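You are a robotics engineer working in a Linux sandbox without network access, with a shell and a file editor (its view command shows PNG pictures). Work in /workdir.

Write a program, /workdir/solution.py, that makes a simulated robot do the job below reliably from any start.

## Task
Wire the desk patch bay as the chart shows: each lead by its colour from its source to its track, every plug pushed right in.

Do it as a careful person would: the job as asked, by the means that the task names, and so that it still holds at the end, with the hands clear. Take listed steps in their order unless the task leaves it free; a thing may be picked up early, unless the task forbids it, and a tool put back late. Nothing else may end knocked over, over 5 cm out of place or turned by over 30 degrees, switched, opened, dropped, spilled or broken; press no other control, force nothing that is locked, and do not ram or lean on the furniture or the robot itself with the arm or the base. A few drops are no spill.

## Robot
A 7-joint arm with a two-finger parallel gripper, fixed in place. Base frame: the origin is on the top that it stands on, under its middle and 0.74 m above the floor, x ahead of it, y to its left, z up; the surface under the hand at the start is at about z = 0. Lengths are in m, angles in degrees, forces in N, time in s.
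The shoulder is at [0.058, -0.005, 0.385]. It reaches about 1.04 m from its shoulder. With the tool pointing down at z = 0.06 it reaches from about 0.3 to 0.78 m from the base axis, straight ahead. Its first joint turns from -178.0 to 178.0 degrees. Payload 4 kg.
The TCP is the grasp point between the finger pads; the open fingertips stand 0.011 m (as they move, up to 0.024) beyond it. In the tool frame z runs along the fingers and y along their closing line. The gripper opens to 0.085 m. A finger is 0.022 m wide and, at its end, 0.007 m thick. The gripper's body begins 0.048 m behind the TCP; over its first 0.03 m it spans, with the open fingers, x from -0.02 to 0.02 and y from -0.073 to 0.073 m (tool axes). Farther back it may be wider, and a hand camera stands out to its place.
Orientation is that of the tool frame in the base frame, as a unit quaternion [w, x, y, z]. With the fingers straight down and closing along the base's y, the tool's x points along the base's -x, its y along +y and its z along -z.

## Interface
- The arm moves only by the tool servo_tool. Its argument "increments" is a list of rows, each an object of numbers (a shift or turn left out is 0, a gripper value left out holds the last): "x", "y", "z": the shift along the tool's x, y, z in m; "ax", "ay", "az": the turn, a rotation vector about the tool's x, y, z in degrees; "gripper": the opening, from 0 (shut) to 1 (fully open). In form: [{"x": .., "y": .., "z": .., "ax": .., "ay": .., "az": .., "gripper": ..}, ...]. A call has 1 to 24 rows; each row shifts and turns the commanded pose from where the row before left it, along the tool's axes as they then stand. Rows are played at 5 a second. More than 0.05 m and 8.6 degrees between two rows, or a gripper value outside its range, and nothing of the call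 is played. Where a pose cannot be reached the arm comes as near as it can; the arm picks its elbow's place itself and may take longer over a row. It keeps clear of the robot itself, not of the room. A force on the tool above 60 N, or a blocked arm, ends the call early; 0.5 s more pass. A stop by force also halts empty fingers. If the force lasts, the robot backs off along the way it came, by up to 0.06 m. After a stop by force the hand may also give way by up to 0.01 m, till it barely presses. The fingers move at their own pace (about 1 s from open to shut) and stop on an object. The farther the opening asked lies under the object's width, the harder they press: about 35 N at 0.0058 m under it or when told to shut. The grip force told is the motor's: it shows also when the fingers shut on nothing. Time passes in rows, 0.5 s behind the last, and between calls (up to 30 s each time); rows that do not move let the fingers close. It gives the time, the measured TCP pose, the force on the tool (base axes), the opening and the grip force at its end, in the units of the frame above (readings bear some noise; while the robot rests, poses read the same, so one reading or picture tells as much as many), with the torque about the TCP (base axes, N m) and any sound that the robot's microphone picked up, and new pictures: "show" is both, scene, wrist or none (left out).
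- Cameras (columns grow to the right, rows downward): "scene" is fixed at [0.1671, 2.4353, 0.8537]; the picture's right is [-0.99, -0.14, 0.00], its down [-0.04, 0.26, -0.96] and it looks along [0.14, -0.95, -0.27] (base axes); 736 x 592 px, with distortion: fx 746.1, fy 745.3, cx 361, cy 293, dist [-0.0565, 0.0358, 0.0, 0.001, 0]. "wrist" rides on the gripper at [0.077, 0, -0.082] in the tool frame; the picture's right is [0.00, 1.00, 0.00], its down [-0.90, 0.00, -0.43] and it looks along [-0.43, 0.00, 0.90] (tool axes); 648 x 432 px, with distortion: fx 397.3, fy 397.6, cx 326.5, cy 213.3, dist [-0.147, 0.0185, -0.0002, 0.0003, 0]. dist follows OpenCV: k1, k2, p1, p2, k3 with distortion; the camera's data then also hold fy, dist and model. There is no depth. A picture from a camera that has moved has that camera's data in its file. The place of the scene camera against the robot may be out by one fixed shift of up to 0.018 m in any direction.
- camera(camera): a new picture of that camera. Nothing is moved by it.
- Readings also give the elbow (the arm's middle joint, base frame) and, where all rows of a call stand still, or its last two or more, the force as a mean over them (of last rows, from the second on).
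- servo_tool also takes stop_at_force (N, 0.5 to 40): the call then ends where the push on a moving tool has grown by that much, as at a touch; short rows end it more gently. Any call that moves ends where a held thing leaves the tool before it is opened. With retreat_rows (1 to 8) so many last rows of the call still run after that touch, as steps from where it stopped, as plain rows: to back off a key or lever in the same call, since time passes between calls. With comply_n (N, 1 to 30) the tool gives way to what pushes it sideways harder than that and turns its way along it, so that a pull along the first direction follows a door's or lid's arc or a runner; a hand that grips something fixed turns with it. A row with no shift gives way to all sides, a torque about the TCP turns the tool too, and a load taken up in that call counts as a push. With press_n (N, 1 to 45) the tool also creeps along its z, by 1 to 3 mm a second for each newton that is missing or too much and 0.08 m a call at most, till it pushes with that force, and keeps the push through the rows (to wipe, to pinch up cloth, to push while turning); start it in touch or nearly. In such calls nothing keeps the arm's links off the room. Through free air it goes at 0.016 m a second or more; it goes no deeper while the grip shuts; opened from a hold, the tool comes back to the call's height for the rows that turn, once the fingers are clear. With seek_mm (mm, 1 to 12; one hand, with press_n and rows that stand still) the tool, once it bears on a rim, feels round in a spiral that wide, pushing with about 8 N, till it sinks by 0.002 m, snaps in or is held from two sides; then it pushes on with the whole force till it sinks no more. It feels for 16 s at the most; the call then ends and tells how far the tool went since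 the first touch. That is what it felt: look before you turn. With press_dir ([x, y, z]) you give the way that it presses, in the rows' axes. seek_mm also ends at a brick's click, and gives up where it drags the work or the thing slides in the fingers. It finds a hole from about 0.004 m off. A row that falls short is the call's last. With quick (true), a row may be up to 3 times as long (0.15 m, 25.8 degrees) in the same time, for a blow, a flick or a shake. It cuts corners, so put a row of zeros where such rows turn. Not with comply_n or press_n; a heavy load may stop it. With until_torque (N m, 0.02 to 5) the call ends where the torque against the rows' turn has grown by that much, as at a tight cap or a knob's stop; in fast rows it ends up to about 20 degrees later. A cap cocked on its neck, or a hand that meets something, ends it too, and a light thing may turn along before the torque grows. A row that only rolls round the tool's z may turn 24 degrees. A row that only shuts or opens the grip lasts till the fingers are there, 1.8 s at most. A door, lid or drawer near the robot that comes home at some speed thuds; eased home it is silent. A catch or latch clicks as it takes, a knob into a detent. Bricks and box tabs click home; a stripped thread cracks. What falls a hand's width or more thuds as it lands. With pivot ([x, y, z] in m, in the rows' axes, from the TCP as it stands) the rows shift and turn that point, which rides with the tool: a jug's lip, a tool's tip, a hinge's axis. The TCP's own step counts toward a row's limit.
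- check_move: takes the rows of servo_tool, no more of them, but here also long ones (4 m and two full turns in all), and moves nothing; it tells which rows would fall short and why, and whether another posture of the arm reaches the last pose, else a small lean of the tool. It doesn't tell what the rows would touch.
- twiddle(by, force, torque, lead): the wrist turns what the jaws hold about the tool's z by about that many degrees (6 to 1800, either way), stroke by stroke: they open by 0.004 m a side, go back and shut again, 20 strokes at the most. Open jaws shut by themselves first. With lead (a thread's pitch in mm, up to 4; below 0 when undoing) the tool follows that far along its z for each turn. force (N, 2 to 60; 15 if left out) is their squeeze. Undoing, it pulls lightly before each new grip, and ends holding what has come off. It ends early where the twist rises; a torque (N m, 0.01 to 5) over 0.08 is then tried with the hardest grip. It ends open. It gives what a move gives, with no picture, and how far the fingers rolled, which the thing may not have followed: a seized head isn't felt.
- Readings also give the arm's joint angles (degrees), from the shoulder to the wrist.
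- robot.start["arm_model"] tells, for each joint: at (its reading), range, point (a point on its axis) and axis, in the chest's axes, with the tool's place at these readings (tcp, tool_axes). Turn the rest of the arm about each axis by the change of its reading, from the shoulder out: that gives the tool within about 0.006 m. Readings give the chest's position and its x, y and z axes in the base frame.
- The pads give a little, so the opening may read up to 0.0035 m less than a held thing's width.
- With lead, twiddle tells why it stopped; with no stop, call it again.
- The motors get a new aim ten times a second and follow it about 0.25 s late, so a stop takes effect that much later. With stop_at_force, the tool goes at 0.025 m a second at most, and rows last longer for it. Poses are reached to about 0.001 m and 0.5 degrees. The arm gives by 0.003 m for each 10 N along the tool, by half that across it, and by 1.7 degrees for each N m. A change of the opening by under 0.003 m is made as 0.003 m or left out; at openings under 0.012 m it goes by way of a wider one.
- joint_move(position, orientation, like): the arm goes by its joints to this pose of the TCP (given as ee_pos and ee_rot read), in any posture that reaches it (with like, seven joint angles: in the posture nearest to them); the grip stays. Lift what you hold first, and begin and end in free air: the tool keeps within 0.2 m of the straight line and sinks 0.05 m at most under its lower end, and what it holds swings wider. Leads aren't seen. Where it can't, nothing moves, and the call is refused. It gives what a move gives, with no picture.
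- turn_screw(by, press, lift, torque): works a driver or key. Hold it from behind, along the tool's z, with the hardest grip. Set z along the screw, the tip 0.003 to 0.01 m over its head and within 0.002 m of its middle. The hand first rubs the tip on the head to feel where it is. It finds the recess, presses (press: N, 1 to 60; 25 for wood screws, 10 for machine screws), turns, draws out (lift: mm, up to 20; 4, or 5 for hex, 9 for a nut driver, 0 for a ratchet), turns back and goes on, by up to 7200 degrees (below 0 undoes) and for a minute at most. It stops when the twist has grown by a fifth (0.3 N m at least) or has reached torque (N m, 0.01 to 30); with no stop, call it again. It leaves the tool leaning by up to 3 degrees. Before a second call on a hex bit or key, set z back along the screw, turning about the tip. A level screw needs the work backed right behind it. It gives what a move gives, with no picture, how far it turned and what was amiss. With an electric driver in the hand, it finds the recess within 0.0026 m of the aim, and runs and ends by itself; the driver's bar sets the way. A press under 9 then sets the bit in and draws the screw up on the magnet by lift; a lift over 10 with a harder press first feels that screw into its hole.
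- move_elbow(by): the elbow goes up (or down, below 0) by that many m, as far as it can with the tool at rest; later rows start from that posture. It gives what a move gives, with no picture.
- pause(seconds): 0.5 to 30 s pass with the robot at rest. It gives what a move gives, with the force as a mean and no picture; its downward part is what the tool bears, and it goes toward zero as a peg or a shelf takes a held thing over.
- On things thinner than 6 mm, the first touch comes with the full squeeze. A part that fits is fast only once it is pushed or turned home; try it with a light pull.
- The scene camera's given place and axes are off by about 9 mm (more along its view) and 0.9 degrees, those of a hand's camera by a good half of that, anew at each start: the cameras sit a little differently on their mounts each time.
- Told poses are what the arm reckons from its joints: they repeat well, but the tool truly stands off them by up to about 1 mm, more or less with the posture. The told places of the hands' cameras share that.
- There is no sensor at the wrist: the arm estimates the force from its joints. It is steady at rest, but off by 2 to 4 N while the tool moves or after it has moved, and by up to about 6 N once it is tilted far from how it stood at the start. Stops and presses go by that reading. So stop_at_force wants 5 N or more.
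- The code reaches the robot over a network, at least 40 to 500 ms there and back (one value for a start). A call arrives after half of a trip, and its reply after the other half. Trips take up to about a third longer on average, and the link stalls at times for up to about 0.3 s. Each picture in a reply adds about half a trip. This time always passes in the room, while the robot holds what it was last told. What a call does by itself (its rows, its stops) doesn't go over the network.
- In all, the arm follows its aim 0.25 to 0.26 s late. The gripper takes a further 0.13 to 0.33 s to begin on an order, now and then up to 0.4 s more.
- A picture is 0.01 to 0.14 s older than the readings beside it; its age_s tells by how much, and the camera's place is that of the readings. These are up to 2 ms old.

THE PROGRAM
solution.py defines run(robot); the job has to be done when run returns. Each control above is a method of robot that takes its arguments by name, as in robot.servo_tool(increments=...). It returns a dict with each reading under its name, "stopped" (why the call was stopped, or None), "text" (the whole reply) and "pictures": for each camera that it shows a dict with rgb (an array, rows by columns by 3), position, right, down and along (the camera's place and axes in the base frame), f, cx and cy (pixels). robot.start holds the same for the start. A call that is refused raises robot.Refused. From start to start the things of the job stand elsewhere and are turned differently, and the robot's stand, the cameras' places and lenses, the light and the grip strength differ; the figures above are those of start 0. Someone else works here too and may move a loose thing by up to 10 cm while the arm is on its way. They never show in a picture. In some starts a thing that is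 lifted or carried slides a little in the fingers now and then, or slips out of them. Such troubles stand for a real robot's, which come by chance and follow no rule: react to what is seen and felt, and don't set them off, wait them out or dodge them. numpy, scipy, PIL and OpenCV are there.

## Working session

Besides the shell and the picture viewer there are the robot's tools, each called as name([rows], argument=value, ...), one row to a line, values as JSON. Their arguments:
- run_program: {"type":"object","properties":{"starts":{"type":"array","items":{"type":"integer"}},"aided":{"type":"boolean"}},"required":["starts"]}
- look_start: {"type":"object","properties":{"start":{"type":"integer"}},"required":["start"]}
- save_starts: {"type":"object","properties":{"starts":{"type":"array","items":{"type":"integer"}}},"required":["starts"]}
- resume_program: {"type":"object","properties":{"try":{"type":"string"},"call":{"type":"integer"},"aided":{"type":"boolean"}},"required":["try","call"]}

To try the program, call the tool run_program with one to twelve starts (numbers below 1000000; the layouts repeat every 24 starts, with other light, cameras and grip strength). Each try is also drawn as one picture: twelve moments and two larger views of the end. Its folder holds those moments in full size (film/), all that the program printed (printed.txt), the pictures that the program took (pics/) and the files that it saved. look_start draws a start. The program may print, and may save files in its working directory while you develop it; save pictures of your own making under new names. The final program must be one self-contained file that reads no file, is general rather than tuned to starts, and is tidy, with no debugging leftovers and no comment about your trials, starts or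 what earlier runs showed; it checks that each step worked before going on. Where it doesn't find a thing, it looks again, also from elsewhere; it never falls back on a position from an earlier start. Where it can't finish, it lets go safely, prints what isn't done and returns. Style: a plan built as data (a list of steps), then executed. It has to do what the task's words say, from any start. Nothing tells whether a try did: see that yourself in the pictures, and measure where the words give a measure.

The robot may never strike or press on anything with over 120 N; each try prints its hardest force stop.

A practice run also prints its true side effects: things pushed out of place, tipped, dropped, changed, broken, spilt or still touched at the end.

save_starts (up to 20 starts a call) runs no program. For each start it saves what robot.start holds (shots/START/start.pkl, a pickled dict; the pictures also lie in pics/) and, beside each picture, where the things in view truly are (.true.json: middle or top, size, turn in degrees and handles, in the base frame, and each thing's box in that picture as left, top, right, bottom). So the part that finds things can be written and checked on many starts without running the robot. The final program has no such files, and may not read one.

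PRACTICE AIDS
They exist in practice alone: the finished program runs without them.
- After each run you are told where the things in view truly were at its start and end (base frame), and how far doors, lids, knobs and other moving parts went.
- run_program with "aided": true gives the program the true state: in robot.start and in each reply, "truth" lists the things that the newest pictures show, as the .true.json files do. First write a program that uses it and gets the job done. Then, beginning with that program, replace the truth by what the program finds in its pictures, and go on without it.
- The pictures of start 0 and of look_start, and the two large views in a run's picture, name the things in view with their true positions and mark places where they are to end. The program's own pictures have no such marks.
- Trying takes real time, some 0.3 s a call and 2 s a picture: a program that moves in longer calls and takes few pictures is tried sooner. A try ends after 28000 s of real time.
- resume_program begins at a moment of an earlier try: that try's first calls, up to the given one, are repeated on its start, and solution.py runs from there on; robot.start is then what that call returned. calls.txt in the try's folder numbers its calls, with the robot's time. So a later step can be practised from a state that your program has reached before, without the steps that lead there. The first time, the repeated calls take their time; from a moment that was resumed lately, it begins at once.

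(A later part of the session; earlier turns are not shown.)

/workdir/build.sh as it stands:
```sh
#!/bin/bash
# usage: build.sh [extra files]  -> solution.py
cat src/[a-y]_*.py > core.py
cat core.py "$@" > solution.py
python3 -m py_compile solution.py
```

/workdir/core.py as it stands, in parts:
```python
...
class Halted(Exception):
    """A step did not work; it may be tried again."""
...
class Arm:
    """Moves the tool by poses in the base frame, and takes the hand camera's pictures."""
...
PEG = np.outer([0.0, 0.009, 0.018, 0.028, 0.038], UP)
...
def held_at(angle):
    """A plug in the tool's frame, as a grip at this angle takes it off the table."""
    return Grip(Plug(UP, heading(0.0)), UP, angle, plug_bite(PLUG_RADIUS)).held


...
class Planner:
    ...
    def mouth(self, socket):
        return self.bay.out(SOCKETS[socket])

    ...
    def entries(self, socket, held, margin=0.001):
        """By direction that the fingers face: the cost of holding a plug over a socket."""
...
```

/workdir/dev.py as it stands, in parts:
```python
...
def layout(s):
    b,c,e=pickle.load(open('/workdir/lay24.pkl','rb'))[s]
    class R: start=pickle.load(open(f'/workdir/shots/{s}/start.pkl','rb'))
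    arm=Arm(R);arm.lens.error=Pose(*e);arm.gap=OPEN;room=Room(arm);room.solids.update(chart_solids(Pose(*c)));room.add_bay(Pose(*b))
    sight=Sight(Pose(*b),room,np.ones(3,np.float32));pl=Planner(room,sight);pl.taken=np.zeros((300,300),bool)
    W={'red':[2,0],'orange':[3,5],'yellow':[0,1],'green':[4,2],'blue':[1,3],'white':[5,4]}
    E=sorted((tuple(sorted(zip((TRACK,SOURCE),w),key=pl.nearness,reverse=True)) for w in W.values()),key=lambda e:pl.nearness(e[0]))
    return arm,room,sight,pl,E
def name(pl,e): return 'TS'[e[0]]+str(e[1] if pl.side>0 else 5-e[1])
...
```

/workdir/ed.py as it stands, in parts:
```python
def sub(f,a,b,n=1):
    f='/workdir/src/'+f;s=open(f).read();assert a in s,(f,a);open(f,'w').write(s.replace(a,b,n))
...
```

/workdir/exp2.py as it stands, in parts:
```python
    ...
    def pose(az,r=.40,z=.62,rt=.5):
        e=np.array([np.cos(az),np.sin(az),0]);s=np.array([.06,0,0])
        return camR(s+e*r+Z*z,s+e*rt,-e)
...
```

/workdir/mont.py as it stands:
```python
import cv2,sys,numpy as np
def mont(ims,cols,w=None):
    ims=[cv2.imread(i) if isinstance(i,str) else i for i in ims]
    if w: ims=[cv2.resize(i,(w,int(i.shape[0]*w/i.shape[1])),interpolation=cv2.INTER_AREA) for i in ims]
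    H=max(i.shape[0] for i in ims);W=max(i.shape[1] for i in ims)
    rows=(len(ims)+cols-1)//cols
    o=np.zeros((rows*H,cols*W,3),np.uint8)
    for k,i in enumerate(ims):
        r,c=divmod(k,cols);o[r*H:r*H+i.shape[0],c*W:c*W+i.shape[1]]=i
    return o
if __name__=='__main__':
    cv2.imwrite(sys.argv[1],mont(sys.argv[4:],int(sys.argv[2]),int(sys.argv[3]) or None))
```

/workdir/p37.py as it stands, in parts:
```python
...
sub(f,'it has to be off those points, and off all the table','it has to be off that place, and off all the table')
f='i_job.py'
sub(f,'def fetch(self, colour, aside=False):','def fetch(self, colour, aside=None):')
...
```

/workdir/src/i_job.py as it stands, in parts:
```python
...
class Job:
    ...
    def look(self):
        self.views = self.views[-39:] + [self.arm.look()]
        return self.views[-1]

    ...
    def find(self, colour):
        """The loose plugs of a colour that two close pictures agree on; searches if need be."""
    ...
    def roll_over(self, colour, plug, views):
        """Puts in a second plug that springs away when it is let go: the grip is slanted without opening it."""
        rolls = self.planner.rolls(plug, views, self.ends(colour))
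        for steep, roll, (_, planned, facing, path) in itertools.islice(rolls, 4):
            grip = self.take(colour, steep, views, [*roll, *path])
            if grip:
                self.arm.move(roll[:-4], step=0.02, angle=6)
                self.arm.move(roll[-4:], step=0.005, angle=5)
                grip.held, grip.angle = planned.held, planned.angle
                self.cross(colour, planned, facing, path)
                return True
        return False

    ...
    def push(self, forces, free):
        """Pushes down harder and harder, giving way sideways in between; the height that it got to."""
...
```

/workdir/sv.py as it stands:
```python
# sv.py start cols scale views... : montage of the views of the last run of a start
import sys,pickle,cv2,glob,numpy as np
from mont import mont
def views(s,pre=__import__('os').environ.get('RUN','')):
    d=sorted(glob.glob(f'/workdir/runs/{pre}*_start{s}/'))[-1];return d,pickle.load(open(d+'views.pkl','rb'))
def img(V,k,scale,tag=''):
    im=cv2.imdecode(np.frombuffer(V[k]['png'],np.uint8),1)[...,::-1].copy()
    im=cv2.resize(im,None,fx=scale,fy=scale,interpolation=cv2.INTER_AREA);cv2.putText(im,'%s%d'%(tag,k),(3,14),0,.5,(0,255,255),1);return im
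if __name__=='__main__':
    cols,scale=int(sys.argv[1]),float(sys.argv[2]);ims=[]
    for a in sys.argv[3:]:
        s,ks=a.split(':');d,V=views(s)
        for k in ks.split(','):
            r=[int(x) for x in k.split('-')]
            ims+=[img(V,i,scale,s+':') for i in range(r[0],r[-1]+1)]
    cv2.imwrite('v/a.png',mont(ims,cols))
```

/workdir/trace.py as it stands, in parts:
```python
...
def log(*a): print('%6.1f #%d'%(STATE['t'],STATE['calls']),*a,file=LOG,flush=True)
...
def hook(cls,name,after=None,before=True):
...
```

```bash
cd /workdir && cat > t92.py <<'EOF'
from dev import *
import sys
for L in (0,1,2,4,7,8,12,11):
    arm,room,sight,pl,E=layout(L);o=[]
    for e in E:
        room.pegs[e[0]]=pl.mouth(e[0])+PEG;s=e[1];r=[]
        for a in (50,60,68,75):
            en=pl.entries(s,held_at(a));ok=[k for k,v in en.items() if v<30]
            r.append('%d'%len(ok)+('@%d'%min(en,key=en.get) if ok else ''))
        o.append(name(pl,s)+' '+','.join(r));room.pegs[s]=pl.mouth(s)+PEG
    print(L,' | '.join(o),flush=True)
EOF
timeout 120 python3 t92.py; RUN=051 python3 sv.py 4 .6 55:31 55:32 55:33 55:35 50:39 50:40 2>&1 | tail -3; grep -n "view" runs/051_start55/log.txt | sed -n 28,40p
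```

```text
0 T0 37@90,18@90,17@75,0 | S0 5@255,0,0,0 | T1 10@90,9@90,9@80,0 | S2 9@260,0,0,0 | T3 9@90,9@90,9@80,0 | S4 9@280,0,0,0
1 T0 33@90,16@90,15@85,0 | S0 2@90,0,0,0 | T1 10@90,9@90,9@80,0 | S2 3@250,0,0,0 | T3 10@90,9@90,9@80,0 | S4 8@260,0,0,0
2 T0 39@90,20@90,19@65,0 | S0 5@250,0,0,0 | T1 10@90,9@90,9@80,0 | S2 8@260,0,0,0 | T3 9@90,9@90,9@80,0 | S4 10@260,0,0,0
4 T0 39@90,20@90,19@65,0 | S0 4@250,0,0,0 | T1 10@90,9@90,9@80,0 | S2 7@260,0,0,0 | T3 10@90,9@90,9@80,0 | S4 10@260,0,0,0
7 T0 36@90,17@90,16@80,0 | S0 6@260,0,0,0 | T1 10@90,9@90,9@80,0 | S2 10@260,0,0,0 | T3 9@90,9@90,9@80,0 | S4 9@260,0,0,0
8 T0 41@90,21@90,19@60,0 | S0 7@260,0,0,0 | T1 10@90,9@90,9@80,0 | S2 10@260,0,0,0 | T3 7@80,7@90,8@80,0 | S4 10@260,0,0,0
12 T0 40@90,21@90,19@65,0 | S0 5@260,0,0,0 | T1 10@90,9@90,9@80,0 | S2 9@260,0,0,0 | T3 9@90,9@90,9@80,0 | S4 10@260,0,0,0
11 T0 45@0,32@50,20@30,0 | S0 31@0,9@20,7@20,0 | T1 4@75,3@75,3@75,0 | S2 11@280,0,0,0 | T3 0,0,0,0 | S4 10@280,0,0,0
61: 234.8 #122 view 27 [0.5  0.45 0.32]
63: 239.0 #125 view 28 [0.44 0.32 0.37]
69: 262.2 #128 view 29 [0.51 0.39 0.2 ]
71: 265.1 #130 view 30 [0.5  0.39 0.15]
73: 277.8 #136 view 31 [0.38 0.35 0.15]
76: 280.4 #138 view 32 [0.38 0.34 0.19]
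79: 297.8 #144 view 33 [ 0.49 -0.01  0.06]
81: 305.1 #147 view 34 [ 0.49 -0.01  0.06]
85: 322.8 #159 view 35 [ 0.49 -0.01  0.01]
90: 339.6 #170 view 36 [ 0.49 -0.01  0.04]
92: 349.4 #177 view 37 [ 0.46 -0.05  0.34]
93: 354.1 #180 view 38 [0.46 0.15 0.45]
94: 359.7 #184 view 39 [0.63 0.13 0.4 ]
```

View /workdir/v/a.png

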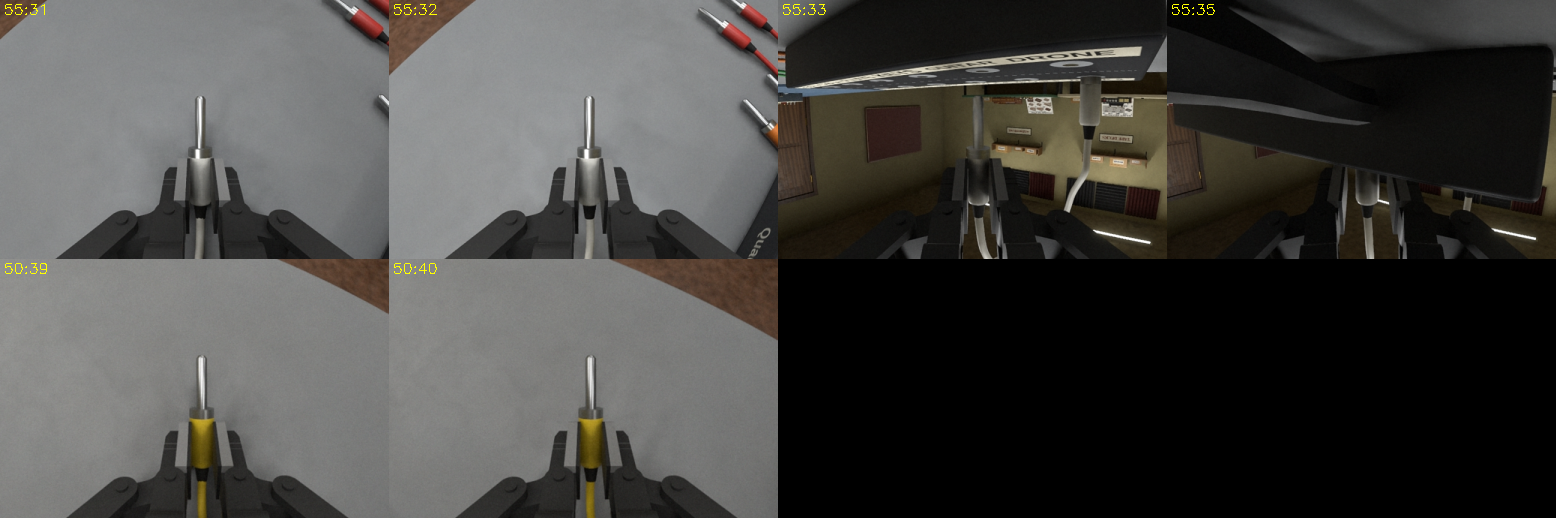

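```bash
cd /workdir && cat > p38.py <<'EOF'
from ed import *
f='i_job.py'
sub(f,'''                self.arm.move(roll[-4:], step=0.005, angle=5)
''','''                free = self.arm.force
                self.arm.move(roll[-4:], step=0.005, angle=5)
                self.push((14, 22), free)
''')
EOF
python3 p38.py; cat > e31.py <<'EOF'
_order=Job.order
near=lambda s:np.hypot(*s.bay.p[:2])<.4
Job.order=lambda s:_order(s)[-1:]
_mr=Job.make_room
Job.make_room=lambda s,c:_mr(s,c) if near(s) else s.has_room.add(c)
for n in ('roll_over','cross'): hook(Job,n)
_se=Job.second_end
def second_end(s,colour):
    if near(s): return _se(s,colour)
    (plug,*_),views=s.find(colour)
    if not s.roll_over(colour,plug,views): raise Halted('no roll')
Job.second_end=second_end
STEEP=STEEP[2:]
_move=Arm.move
def move(s,path,**k):
    if k.get('angle')==5: log('free',s.force)
    r=_move(s,path,**k)
    if k.get('angle')==5: s.look();log('rolled',s.force,s.pose.p)
Arm.move=move
PATIENCE=620
EOF
./build.sh trace.py e31.py
```

```text
(no output)
```

run_program(starts=[55,50,11], aided=true)

```text
start 55: the program ran to its end; ended at 653 s after 388 calls; force stops 0; side effects: none; picture: runs/052_start55/film.png
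truly, at the start (base frame, m): red patch lead middle [0.625, 0.416, 0.003]; red plug middle [0.57, 0.52, 0.006], turned -141.0 degrees; red plug middle [0.535, 0.492, 0.006], turned -141.0 degrees; yellow patch lead middle [0.299, 0.085, 0.003]; yellow plug middle [0.22, 0.174, 0.006], turned -125.0 degrees; yellow plug middle [0.195, 0.137, 0.006], turned -125.0 degrees; green patch lead middle [0.801, 0.389, 0.003]; green plug middle [0.754, 0.498, 0.006], turned -145.0 degrees; green plug middle [0.717, 0.472, 0.006], turned -145.0 degrees; blue patch lead middle [0.267, -0.145, 0.005]; blue plug middle [0.162, -0.092, 0.007], turned -107.0 degrees; blue plug middle [0.149, -0.136, 0.007], turned -105.0 degrees; white patch lead middle [0.337, -0.109, 0.006]; white plug middle [0.277, -0.004, 0.007], turned -141.0 degrees; white plug middle [0.247, -0.037, 0.007], turned -140.0 degrees; orange patch lead middle [0.645, 0.317, 0.003]
truly, at the end (base frame, m): red patch lead middle [0.625, 0.416, 0.003]; red plug middle [0.57, 0.52, 0.006], turned -141.0 degrees; red plug middle [0.535, 0.492, 0.006], turned -141.0 degrees; yellow patch lead middle [0.299, 0.085, 0.003]; yellow plug middle [0.22, 0.174, 0.006], turned -125.0 degrees; yellow plug middle [0.195, 0.137, 0.006], turned -125.0 degrees; green patch lead middle [0.801, 0.389, 0.003]; green plug middle [0.754, 0.498, 0.006], turned -145.0 degrees; green plug middle [0.717, 0.472, 0.006], turned -145.0 degrees; blue patch lead middle [0.277, -0.108, 0.003]; blue plug middle [0.162, -0.084, 0.007], turned -90.0 degrees; blue plug middle [0.16, -0.135, 0.007], turned -88.0 degrees; white patch lead middle [0.367, 0.223, 0.066]; white plug middle [0.38, 0.129, 0.052], turned 1.0 degrees; white plug middle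 [0.487, 0.308, 0.007], turned 124.0 degrees; orange patch lead middle [0.645, 0.317, 0.003]
Setback: put in the second white plug: no roll
Setback: put in the second white plug: no roll
Setback: put in the second white plug: no roll
Setback: put in the second white plug: no roll
Setback: put in the second white plug: no roll
Setback: put in the second white plug: no roll
Setback: put in the second white plug: no roll
Setback: put in the second white plug: no roll
Setback: put in the second white plug: no roll
Setback: put in the second white plug: no roll
Setback: put in the second white plug: no roll
Not done: put in the second white plug: no roll

start 50: the program ran to its end; ended at 522 s after 240 calls; force stops 0; side effects: none; picture: runs/052_start50/film.png
truly, at the start (base frame, m): red patch lead middle [0.39, 0.154, 0.005]; red plug middle [0.272, 0.158, 0.006], turned -81.0 degrees; red plug middle [0.278, 0.119, 0.007], turned -81.0 degrees; yellow patch lead middle [0.688, -0.288, 0.003]; yellow plug middle [0.57, -0.287, 0.006], turned -80.0 degrees; yellow plug middle [0.578, -0.331, 0.006], turned -80.0 degrees; green patch lead middle [0.334, 0.239, 0.003]; green plug middle [0.216, 0.246, 0.006], turned -82.0 degrees; green plug middle [0.222, 0.202, 0.006], turned -82.0 degrees; blue patch lead middle [0.803, -0.395, 0.003]; blue plug middle [0.698, -0.45, 0.006], turned -52.0 degrees; blue plug middle [0.726, -0.485, 0.006], turned -52.0 degrees; white patch lead middle [0.802, -0.229, 0.004]; white plug middle [0.71, -0.301, 0.008], turned -39.0 degrees; white plug middle [0.74, -0.331, 0.006], turned -42.0 degrees; orange patch lead middle [0.384, 0.116, 0.003]
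truly, at the end (base frame, m): red patch lead middle [0.39, 0.154, 0.005]; red plug middle [0.272, 0.158, 0.006], turned -81.0 degrees; red plug middle [0.278, 0.119, 0.007], turned -81.0 degrees; yellow patch lead middle [0.44, -0.053, 0.147]; yellow plug middle [0.488, -0.005, 0.052], turned 91.0 degrees; yellow plug middle [0.409, -0.016, 0.052], turned 179.0 degrees; green patch lead middle [0.334, 0.239, 0.003]; green plug middle [0.216, 0.246, 0.006], turned -82.0 degrees; green plug middle [0.222, 0.202, 0.006], turned -82.0 degrees; blue patch lead middle [0.803, -0.395, 0.003]; blue plug middle [0.698, -0.45, 0.006], turned -52.0 degrees; blue plug middle [0.726, -0.485, 0.006], turned -52.0 degrees; white patch lead middle [0.803, -0.231, 0.003]; white plug middle [0.724, -0.314, 0.007], turned -32.0 degrees; white plug middle [0.74, -0.331, 0.007], turned -42.0 degrees; orange patch lead middle [0.384, 0.116, 0.003]

start 11: the program ran to its end; ended at 466 s after 251 calls; force stops 0; side effects: none; picture: runs/052_start11/film.png
truly, at the start (base frame, m): red patch lead middle [0.34, 0.501, 0.003]; red plug middle [0.225, 0.528, 0.006], turned -92.0 degrees; red plug middle [0.223, 0.483, 0.006], turned -92.0 degrees; yellow patch lead middle [0.463, -0.102, 0.003]; yellow plug middle [0.359, -0.046, 0.006], turned -108.0 degrees; yellow plug middle [0.346, -0.089, 0.006], turned -108.0 degrees; green patch lead middle [0.424, 0.626, 0.003]; green plug middle [0.31, 0.657, 0.006], turned -94.0 degrees; green plug middle [0.307, 0.613, 0.006], turned -94.0 degrees; blue patch lead middle [0.396, -0.279, 0.003]; blue plug middle [0.291, -0.226, 0.006], turned -106.0 degrees; blue plug middle [0.278, -0.269, 0.006], turned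 -106.0 degrees; white patch lead middle [0.301, -0.122, 0.003]; white plug middle [0.185, -0.096, 0.006], turned -89.0 degrees; white plug middle [0.186, -0.141, 0.006], turned -89.0 degrees; orange patch lead middle [0.225, 0.353, 0.003]
truly, at the end (base frame, m): red patch lead middle [0.34, 0.501, 0.003]; red plug middle [0.225, 0.528, 0.006], turned -92.0 degrees; red plug middle [0.223, 0.483, 0.006], turned -92.0 degrees; yellow patch lead middle [0.463, -0.102, 0.003]; yellow plug middle [0.359, -0.046, 0.007], turned -107.0 degrees; yellow plug middle [0.346, -0.089, 0.007], turned -108.0 degrees; green patch lead middle [0.424, 0.626, 0.003]; green plug middle [0.31, 0.657, 0.006], turned -94.0 degrees; green plug middle [0.307, 0.613, 0.006], turned -94.0 degrees; blue patch lead middle [0.396, -0.28, 0.003]; blue plug middle [0.291, -0.226, 0.007], turned -107.0 degrees; blue plug middle [0.278, -0.269, 0.007], turned -106.0 degrees; white patch lead middle [0.324, 0.039, 0.127]; white plug middle [0.278, 0.06, 0.052], turned 112.0 degrees; white plug middle [0.342, 0.108, 0.052], turned 179.0 degrees; orange patch lead middle [0.225, 0.353, 0.003]
```

```bash
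cd /workdir; for s in 55 50; do echo == $s; sed -n '/> roll_over/,$p' runs/052_start$s/log.txt | grep -v " view " | cut -c1-200 | head -24; done; echo == 11;  sed -n '/> make_room/,$p' runs/052_start11/log.txt | grep -v " view " | cut -c1-260 | head -70
```

```text
== 55
 238.2 #126 > roll_over white Plug([0.4754 0.305  0.0109] [ 0.88  0.45 -0.17] 0.81) [V27, V28] 
 238.2 #126 > put_down 
 272.3 #148 plugs white ['Plug([0.4788 0.3041 0.007 ] [ 0.86  0.52 -0.03] 0.86)err [ 2.   2.3 -0.3] tilt 88/83']
 276.3 #151 plugs white ['Plug([0.4759 0.3056 0.0121] [ 0.87  0.45 -0.2 ] 0.87)err [-0.7  3.   2.8] tilt 78/83']
 276.3 #151 found white (-0.072 -0.088 0.012 h162) r199 D196
 276.3 #151 > roll_over white Plug([0.4759 0.3056 0.0121] [ 0.87  0.45 -0.2 ] 0.87) [V33, V34] 
 276.3 #151 > put_down 
 306.2 #171 plugs white []
 310.4 #174 plugs white ['Plug([0.4763 0.3041 0.0115] [ 0.83  0.53 -0.18] 0.58)err [-0.7  2.5  2.3] tilt 79/83']
 310.4 #174 found white (-0.071 -0.087 0.011 h167) r198 D196
 310.4 #174 > roll_over white Plug([0.4763 0.3041 0.0115] [ 0.83  0.53 -0.18] 0.58) [V39, V40] 
 310.4 #174 > put_down 
 344.4 #195 plugs white ['Plug([0.4759 0.302  0.0066] [ 0.85  0.52 -0.01] 0.83)err [-0.9  0.3 -0.5] tilt 89/83']
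 348.5 #198 plugs white ['Plug([0.4749 0.3067 0.0156] [0.77 0.59 0.22] 0.75)err [-2.8  5.8 11.2] tilt 102/83']
 348.5 #198 found white (-0.072 -0.090 0.016 h172) r200 D196
 348.5 #198 > roll_over white Plug([0.4749 0.3067 0.0156] [0.77 0.59 0.22] 0.75) [V45, V46] 
 348.5 #198 > put_down 
 388.9 #222 plugs white ['Plug([0.4821 0.3061 0.0072] [ 0.87  0.5  -0.04] 0.80)err [ 5.5  4.1 -0.3] tilt 87/83']
 404.7 #228 plugs white ['Plug([0.4781 0.3058 0.0106] [ 0.87  0.48 -0.07] 0.70)err [1.6 3.6 2.8] tilt 85/83']
 404.7 #228 found white (-0.073 -0.087 0.011 h163) r200 D195
 404.7 #228 > roll_over white Plug([0.4781 0.3058 0.0106] [ 0.87  0.48 -0.07] 0.70) [V51, V52] 
 404.7 #228 > put_down 
 432.1 #247 plugs white ['Plug([0.4737 0.3017 0.0067] [ 0.87  0.49 -0.01] 0.83)err [-2.8 -0.4 -0.4] tilt 89/83']
 436.2 #250 plugs white ['Plug([0.4755 0.3041 0.0108] [ 0.88  0.48 -0.04] 0.74)err [-1.   1.8  3.3] tilt 87/83']
== 50
 361.4 #172 > roll_over yellow Plug([ 0.3324 -0.2347  0.0096] [ 0.03 -0.99 -0.14] 0.88) [V34, V35] 
 361.4 #172 to second [(2.1, 45, 270, 0.11), (2.2, 45, 260, 0.11), (2.3, 45, 270, 0.11), (2.4, 45, 260, 0.11), (2.8, 45, 285, 0.11)] 2.5s
 361.4 #172 to second [(2.3, 45, 270, 0.15), (2.4, 45, 270, 0.15), (2.5, 45, 260, 0.15), (2.8, 50, 240, 0.15), (3.0, 45, 285, 0.15)] 3.6s
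 361.4 #172 > take yellow Grip( a75 c2.6 Plug([ 0.3315 -0.2346  0.0096] [-0.2  -0.97 -0.14] 0.88) s-13) [V34, V35] [Pose([ 0.334 -0.227  0.07 ] z[-0.02 -0.12 -0.99]), Pose([ 0.342 -0.206  0.08 ] z[ 0.
 395.8 #176 checked Plug([ 0.3313 -0.2341  0.0092] [-0.2  -0.97 -0.13] 0.92) err [-3.1  0.3  0.7] tilt 82/83
 399.2 #178 checked Plug([ 0.3313 -0.2312  0.0068] [-0.21 -0.98 -0.01] 0.95) err [-3.2  3.  -0.4] tilt 89/83
 408.8 #182 free [ 0.1 -0.3  1.9]
 412.9 #184 rolled [-1.8 -2.2 10.6] [ 0.2958 -0.2075  0.0289]
 417.4 #186 pressed (np.float64(15.9),) [ 0.2959 -0.2081  0.0284] [-0.6 -0.7 15.5] 0.013
 421.7 #188 pressed (np.float64(23.9),) [ 0.2949 -0.2099  0.0253] [-1.4 -3.1 22.8] 0.013
 422.9 #189 > cross yellow Grip( a45 c1.4 Plug([ 0.2906 -0.2206  0.0065] [-0.42 -0.91  0.  ] 1.00) s-13) [-0.705 -0.709  0.   ] [Pose([ 0.302 -0.198  0.066] z[-0.3  -0.64 -0.71]), Pose([ 0.309 -0.187 
 425.8 #191 in hand Plug([-0.0023 -0.0004  0.0252] [ 0.74 -0.01  0.67] 4.25) 0.013 err [-0.2 -0.8 -1.1] tilt 92/92
 447.2 #198 > insert [1, 1] [-0.705 -0.709  0.   ] 
 448.4 #199 in hand Plug([-0.0032  0.001   0.0243] [ 0.75 -0.01  0.67] 3.63) 0.013 err [ 0.2 -2.   0.2] tilt 0/1
 456.3 #202 in hand Plug([-0.003   0.0013  0.0242] [ 0.76 -0.01  0.65] 3.63) 0.013 err [ 0.4 -1.7  0.4] tilt 1/1
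 466.7 #208 pressed (np.float64(14.7),) [0.5018 0.0098 0.0875] [-2.4 -0.4 12.6] 0.013
 470.9 #210 pressed (np.float64(23.7),) [0.5019 0.0096 0.0767] [-4.1 -0.8 24.7] 0.013
 475.3 #213 proud 0.6 [0.052]
 480.6 #216 pinched 0.0068
 484.8 #218 pressed (np.float64(19.299999999999997),) [0.4967 0.0031 0.106 ] [-6.6  0.  18.8] 0.0068
 489.1 #220 pressed (np.float64(30.9),) [0.4966 0.0032 0.106 ] [-7.3  0.2 30.9] 0.0068
 494.8 #224 proud 0.0 [0.052]
== 11
  78.6 #49 > make_room white 
  78.6 #49 curls [1] {(1, 245): 35.0, (1, 235): 35.2, (1, 255): 35.2, (1, 265): 35.6, (1, 275): 36.4, (1, 225): 35.6, (1, 345): 10.4, (1, 0): 9.9, (1, 15): 9.9, (1, 30): 9.5, (1, 45): 9.2, (1, 60): 9.2} 16.4s
 112.5 #56 > first_end white 
 116.1 #59 plugs white ['Plug([ 0.1958 -0.099   0.0069] [-1.   -0.03 -0.02] 0.80)err [-1.2 -3.3  0.6] tilt 88/90', 'Plug([ 0.1967 -0.1441  0.007 ] [-1.   -0.03 -0.03] 0.71)err [-1.3 -3.5  0.7] tilt 88/90']
 119.9 #62 plugs white ['Plug([ 0.1962 -0.0982  0.0086] [-0.99 -0.04 -0.11] 0.84)err [-0.7 -2.7  1.3] tilt 83/90', 'Plug([ 0.1978 -0.1429  0.0093] [-0.99 -0.07 -0.13] 0.79)err [-0.1 -2.7  1.7] tilt 82/90']
 119.9 #62 found white (0.277 -0.116 0.009 h271) (0.321 -0.115 0.009 h273)
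 119.9 #62 traced [('22222222222222222222222', -175), ('22222222222222222222222', 185)]
 119.9 #62 curls [1] {(1, 245): 35.0, (1, 235): 35.2, (1, 255): 35.2, (1, 265): 35.6, (1, 275): 36.4, (1, 225): 35.6, (1, 345): 10.4, (1, 0): 9.9, (1, 15): 9.9, (1, 30): 9.5, (1, 45): 9.2, (1, 60): 9.2} 0.0s
 119.9 #62 > take white Grip( a50 c0.6 Plug([ 0.1962 -0.0982  0.0086] [-0.99 -0.04 -0.11] 0.84) s0) [V13, V14] [Pose([ 0.207 -0.098  0.088] z[-0.55 -0.02 -0.83]), Pose([ 0.383 -0.215  0.37 ] z[-0. -0. -1.]), Pose([ 0.372 -0.231  0.371] z[ 0.  0. -1.]) ..12] 
 134.8 #65 checked Plug([ 0.1967 -0.098   0.0085] [-0.99 -0.03 -0.1 ] 0.87) err [-0.2 -2.4  1.2] tilt 84/90
 137.4 #67 checked None 
 143.7 #72 in hand Plug([-0.0032 -0.0006  0.0237] [ 0.83 -0.01  0.55] 3.61) 0.0127 err [ 0.3 -0.3 -0. ] tilt 90/90
 143.7 #72 to first 1 [(6.0, 360, 290, 157), (8.2, 15, 290, 157), (9.6, 30, 290, 122), (10.3, 30, 290, 157), (11.2, 30, 290, 122), (11.9, 30, 290, 157), (14.6, 45, 290, 122), (15.3, 45, 290, 157), (15.5, 45, 290, 122), (16.2, 45, 290, 157), (17.2, 45, 290, 122
 160.3 #80 in hand Plug([-0.0034 -0.0008  0.0239] [ 0.86 -0.01  0.51] 3.91) 0.0127 err [ 0.2 -0.9  0.3] tilt 39/36
 172.7 #83 > insert [0, 5] [-0.938 -0.347  0.   ] 
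 173.6 #84 in hand Plug([-0.0032  0.0019  0.0239] [ 0.85 -0.01  0.53] 3.58) 0.0132 err [ 0.7 -2.   0.5] tilt 1/1
 182.1 #90 pressed (np.float64(13.0),) [0.2994 0.0676 0.0801] [-0.3 -1.3  7.7] 0.0127
 185.8 #92 pressed (np.float64(22.0),) [0.299  0.0673 0.0722] [ 0.9  1.2 20.7] 0.0127
 189.4 #95 proud -0.8 [0.052]
 193.5 #98 pinched 0.006
 197.1 #100 pressed (np.float64(14.499999999999998),) [0.2938 0.0649 0.103 ] [-0.9  2.8 14.5] 0.006
 200.8 #102 pressed (np.float64(26.1),) [0.2951 0.0658 0.1011] [ 2.9  1.5 26.2] 0.0056
 204.4 #105 proud -0.4 [0.052]
 228.3 #122 > second_end white 
 234.7 #126 plugs white ['Plug([ 0.2463 -0.0002  0.0081] [ 0.86 -0.51 -0.08] 0.53)err [-10.4  -5.3 -11.9] tilt 85/61']
 239.2 #129 plugs white ['Plug([ 0.2469 -0.0003  0.0085] [ 0.85 -0.51 -0.11] 0.54)err [ -9.9  -5.4 -11.8] tilt 83/61']
 243.8 #132 plugs white []
 249.1 #136 plugs white ['Plug([-0.0726 -0.188   0.0121] [0.31 0.67 0.68] 0.46)err [-335.9 -178.9    1.2] tilt 132/61']
 251.1 #137 travel failed Pose([-0.049 -0.313  0.183] z[-0.1   0.56 -0.82])
 251.1 #137 travel failed Pose([-0.128 -0.336  0.154] z[ 0.28  0.67 -0.68])
 251.1 #137 travel failed Pose([-0.046 -0.344  0.154] z[-0.1   0.72 -0.68])
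 251.1 #137 travel failed Pose([-0.115 -0.35   0.225] z[ 0.19  0.54 -0.82])
 251.1 #137 travel failed Pose([-0.049 -0.313  0.183] z[-0.1   0.56 -0.82])
 251.1 #137 travel failed Pose([-0.002 -0.319  0.239] z[-0.25  0.41 -0.88])
 251.1 #137 travel failed Pose([-0.046 -0.344  0.154] z[-0.1   0.72 -0.68])
 251.1 #137 travel failed Pose([-0.115 -0.35   0.225] z[ 0.19  0.54 -0.82])
 251.1 #137 travel failed Pose([-0.049 -0.313  0.183] z[-0.1   0.56 -0.82])
 251.1 #137 travel failed Pose([-0.002 -0.319  0.239] z[-0.25  0.41 -0.88])
 251.1 #137 travel failed Pose([-0.046 -0.344  0.154] z[-0.1   0.72 -0.68])
 251.1 #137 travel failed Pose([-0.115 -0.35   0.225] z[ 0.19  0.54 -0.82])
 251.1 #137 travel failed Pose([-0.049 -0.313  0.183] z[-0.1   0.56 -0.82])
 251.1 #137 travel failed Pose([-0.002 -0.319  0.239] z[-0.25  0.41 -0.88])
 251.1 #137 travel failed Pose([-0.046 -0.344  0.154] z[-0.1   0.72 -0.68])
 251.1 #137 travel failed Pose([-0.115 -0.35   0.225] z[ 0.19  0.54 -0.82])
 268.1 #140 plugs white []
 274.1 #144 plugs white ['Plug([ 0.2563 -0.0004  0.0075] [ 0.79 -0.42  0.45] 0.79)err [-1.2 -4.4 -6.2] tilt 116/61']
 277.9 #147 plugs white ['Plug([ 0.2556 -0.0063  0.0066] [ 0.95 -0.31 -0.  ] 0.55)err [ -0.   -9.1 -12.5] tilt 89/61']
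 281.7 #150 plugs white ['Plug([0.2606 0.0035 0.0268] [ 0.61 -0.6  -0.52] 0.56)err [ 0.8 -2.8  1.5] tilt 58/61', 'Plug([0.1607 0.1002 0.0036] [ 0.64 -0.23  0.73] 0.42)err [-109.5   37.5  -39.6] tilt 136/1']
 281.7 #150 found white (0.175 -0.051 0.027 h44) r58 D340
 281.7 #150 to second [] 0.1s
 281.7 #150 > straighten white Plug([0.2606 0.0035 0.0268] [ 0.61 -0.6  -0.52] 0.56) [V32, V33] 
 303.5 #153 traced [('23333333333321002133333', 213)]
 303.5 #153 any grips 1 [Grip( a90 c1.2 Plug([0.2606 0.0035 0.0268] [ 0.61 -0.6  -0.52] 0.56) s0), Grip( a90f c1.4 Plug([0.2606 0.0035 0.0268] [ 0.61 -0.6  -0.52] 0.56) s0), Grip( a90 c1.5 Plug([0.2606 0.0035 0.0268] [ 0.61 -0.6  -0.52] 0.56) s0) ..192] 1.0s
 303.5 #153 > take white Grip( a90 c1.2 Plug([0.2606 0.0035 0.0268] [ 0.61 -0.6  -0.52] 0.56) s0) [V32, V33, V34] [Pose([ 0.268 -0.     0.077] z[-0.1   0.58 -0.8 ]), Pose([ 0.266 -0.01   0.08 ] z[-0.1   0.58 -0.8 ]), Pose([ 0.276 -0.049  0.12 ] z[-0.09  0.5  -
 311.5 #156 checked Plug([0.2589 0.0044 0.0273] [ 0.67 -0.59 -0.44] 0.72) err [-0.  -1.7  3. ] tilt 63/61
 314.3 #158 checked None 
 333.0 #170 plugs white []
 336.7 #173 plugs white ['Plug([ 0.2705 -0.0055  0.0079] [ 0.72 -0.52 -0.47] 0.80)err [-20.9   2.3 -12.7] tilt 61/68']
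 341.3 #176 plugs white ['Plug([ 0.2899 -0.0114  0.0216] [ 0.73 -0.51 -0.45] 0.75)err [-1.3 -3.5  1.2] tilt 63/68', 'Plug([ 0.2831 -0.0119  0.0067] [ 0.9  -0.44 -0.01] 0.57)err [-6.1 -3.2 -8.4] tilt 89/68', 'Plug([0.3598 0.0105 0.1381] [ 0.34 -0.06  0.94] 0.52
 341.3 #176 found white (0.190 -0.022 0.022 h55) r71 D8
 341.3 #176 to second [] 0.1s
 341.3 #176 > roll_over white Plug([ 0.2899 -0.0114  0.0216] [ 0.73 -0.51 -0.45] 0.75) [V37, V38, V39] 
 341.3 #176 to second [(1.2, 45, 270, 0.15), (1.5, 40, 270, 0.18), (1.8, 40, 260, 0.18), (2.1, 45, 260, 0.11), (2.3, 45, 270, 0.11)] 1.7s
 341.3 #176 > take white Grip( a75 c1.0 Plug([ 0.2899 -0.0114  0.0216] [ 0.73 -0.51 -0.45] 0.75) s0) [V37, V38, V39] [Pose([ 0.295 -0.007  0.081] z[-0.17  0.11 -0.98]), Pose([ 0.297 -0.017  0.08 ] z[-0.17  0.01 -0.98]), Pose([ 0.32  -0.045  0.12 ] z[-0.17  0.0
 353.2 #179 checked Plug([ 0.2905 -0.0112  0.0223] [ 0.78 -0.47 -0.4 ] 0.85) err [-0.1 -2.9  2.5] tilt 66/68
 355.9 #181 checked None 
 364.7 #185 free [-0.9  0.2  0.5]
 368.2 #187 rolled [-1.9  0.  12.6] [ 0.4766 -0.0461  0.0322]
 372.0 #189 pressed (np.float64(14.5),) [ 0.4763 -0.0459  0.0322] [-0.1 -0.3 14.3] 0.0125
 375.6 #191 pressed (np.float64(22.5),) [ 0.4765 -0.0459  0.0322] [-3.   1.3 22.3] 0.0125
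```

```bash
cd /workdir && sed -n '/375.6 #191/,$p' runs/052_start11/log.txt | grep -v " view " | cut -c1-200 | head -30; RUN=052 python3 sv.py 4 .6 11:17 11:20 11:23 11:25 11:26 11:33 11:39 11:42
```

```text
 375.6 #191 pressed (np.float64(22.5),) [ 0.4765 -0.0459  0.0322] [-3.   1.3 22.3] 0.0125
 376.5 #192 > cross white Grip( a45 c0.9 Plug([ 0.4828 -0.0582  0.0065] [ 0.49 -0.87  0.  ] 1.00) s-13) [-1.    -0.005  0.   ] [Pose([ 0.467 -0.041  0.066] z[ 0.34 -0.62 -0.71]), Pose([ 0.453 -0.033  
 378.8 #194 in hand Plug([-0.0081  0.0002  0.03  ] [ 0.74 -0.06  0.67] 3.93) 0.012 err [ 0.3 -1.2 -1.3] tilt 92/91
 387.0 #196 > insert [1, 4] [-1.    -0.005  0.   ] 
 387.9 #197 in hand Plug([-0.0089  0.0007  0.029 ] [ 0.75 -0.05  0.66] 3.58) 0.012 err [-0.8 -0.9 -0.3] tilt 0/2
 394.9 #200 in hand Plug([-0.0087  0.0009  0.0285] [ 0.75 -0.05  0.66] 3.50) 0.012 err [-0.1 -1.8 -0.5] tilt 0/2
 402.9 #206 STOP stopped in row 8: the held thing left the tool; the commanded pose is  [0.3731, 0.1084, 0.0786] [2.5, -0.2, -2.8]
 402.9 #206 pressed (np.float64(10.7),) [0.3731 0.1084 0.0786] [ 2.5 -0.2 -2.8] 0.0
 406.6 #208 pressed (np.float64(19.7),) [0.3744 0.1089 0.0687] [-1.6 -3.1 19.5] 0.0
 409.9 #211 proud ? [0.065]
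 414.4 #214 pinched 0.0132
 419.3 #218 pinched 0.0132
 424.4 #222 pinched 0.0071
 425.9 #223 felt 0.011
 429.5 #226 pinched 0.0071
 433.2 #228 pressed (np.float64(15.099999999999998),) [0.3546 0.1087 0.1039] [ 0.7  1.  16.1] 0.0071
 436.8 #230 pressed (np.float64(26.7),) [0.3547 0.1088 0.1038] [ 0.2  0.2 27.7] 0.0071
 440.4 #233 proud 0.0 [0.052]
```

View /workdir/v/a.png

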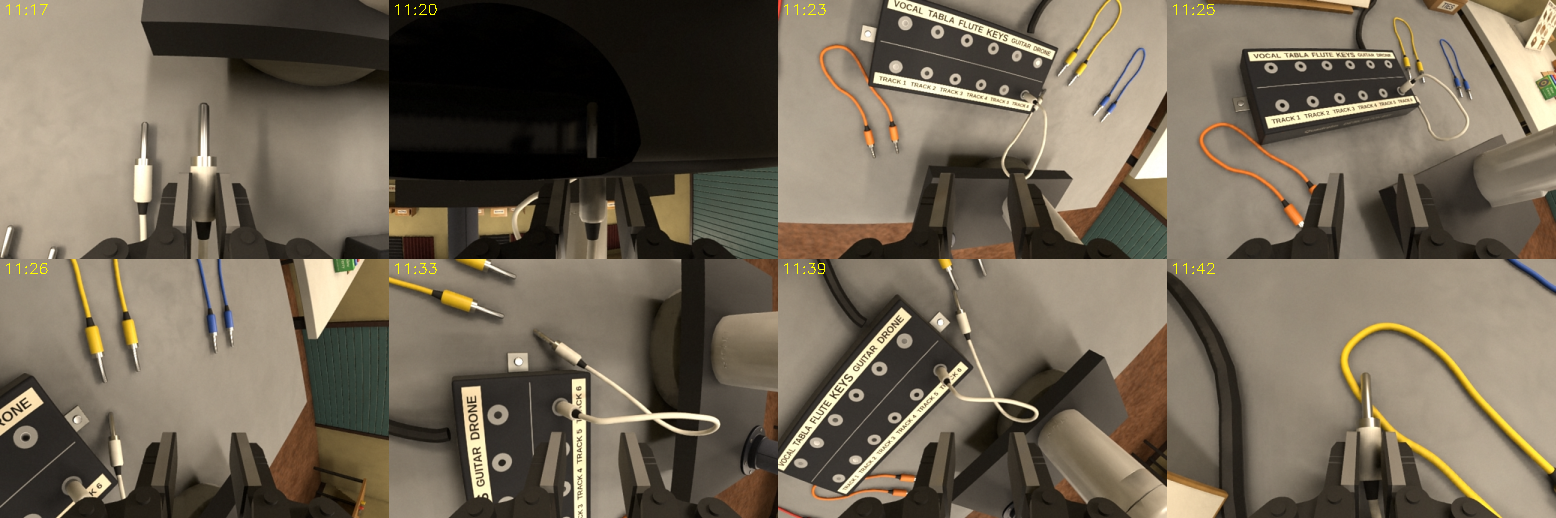

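```bash
cd /workdir && cp -r src src_v12 && ./build.sh && wc -l solution.py && awk 'length>120' solution.py | head && python3 -m py_compile solution.py && grep -n -i -E "trace|debug|start [0-9]|run [0-9]|truth|open\(|imwrite|np.save" solution.py | head -20; cp solution.py final_v12.py
```

```text
2392 solution.py
1935:    def trace(self, colour, plugs, views):
2014:        strands = self.trace(colour, plugs, views)
2085:            strands = self.trace(colour, plugs, views)
2169:        grips = self.planner.any_grips([plug], self.trace(colour, [plug], views), views, tethered=True)
```

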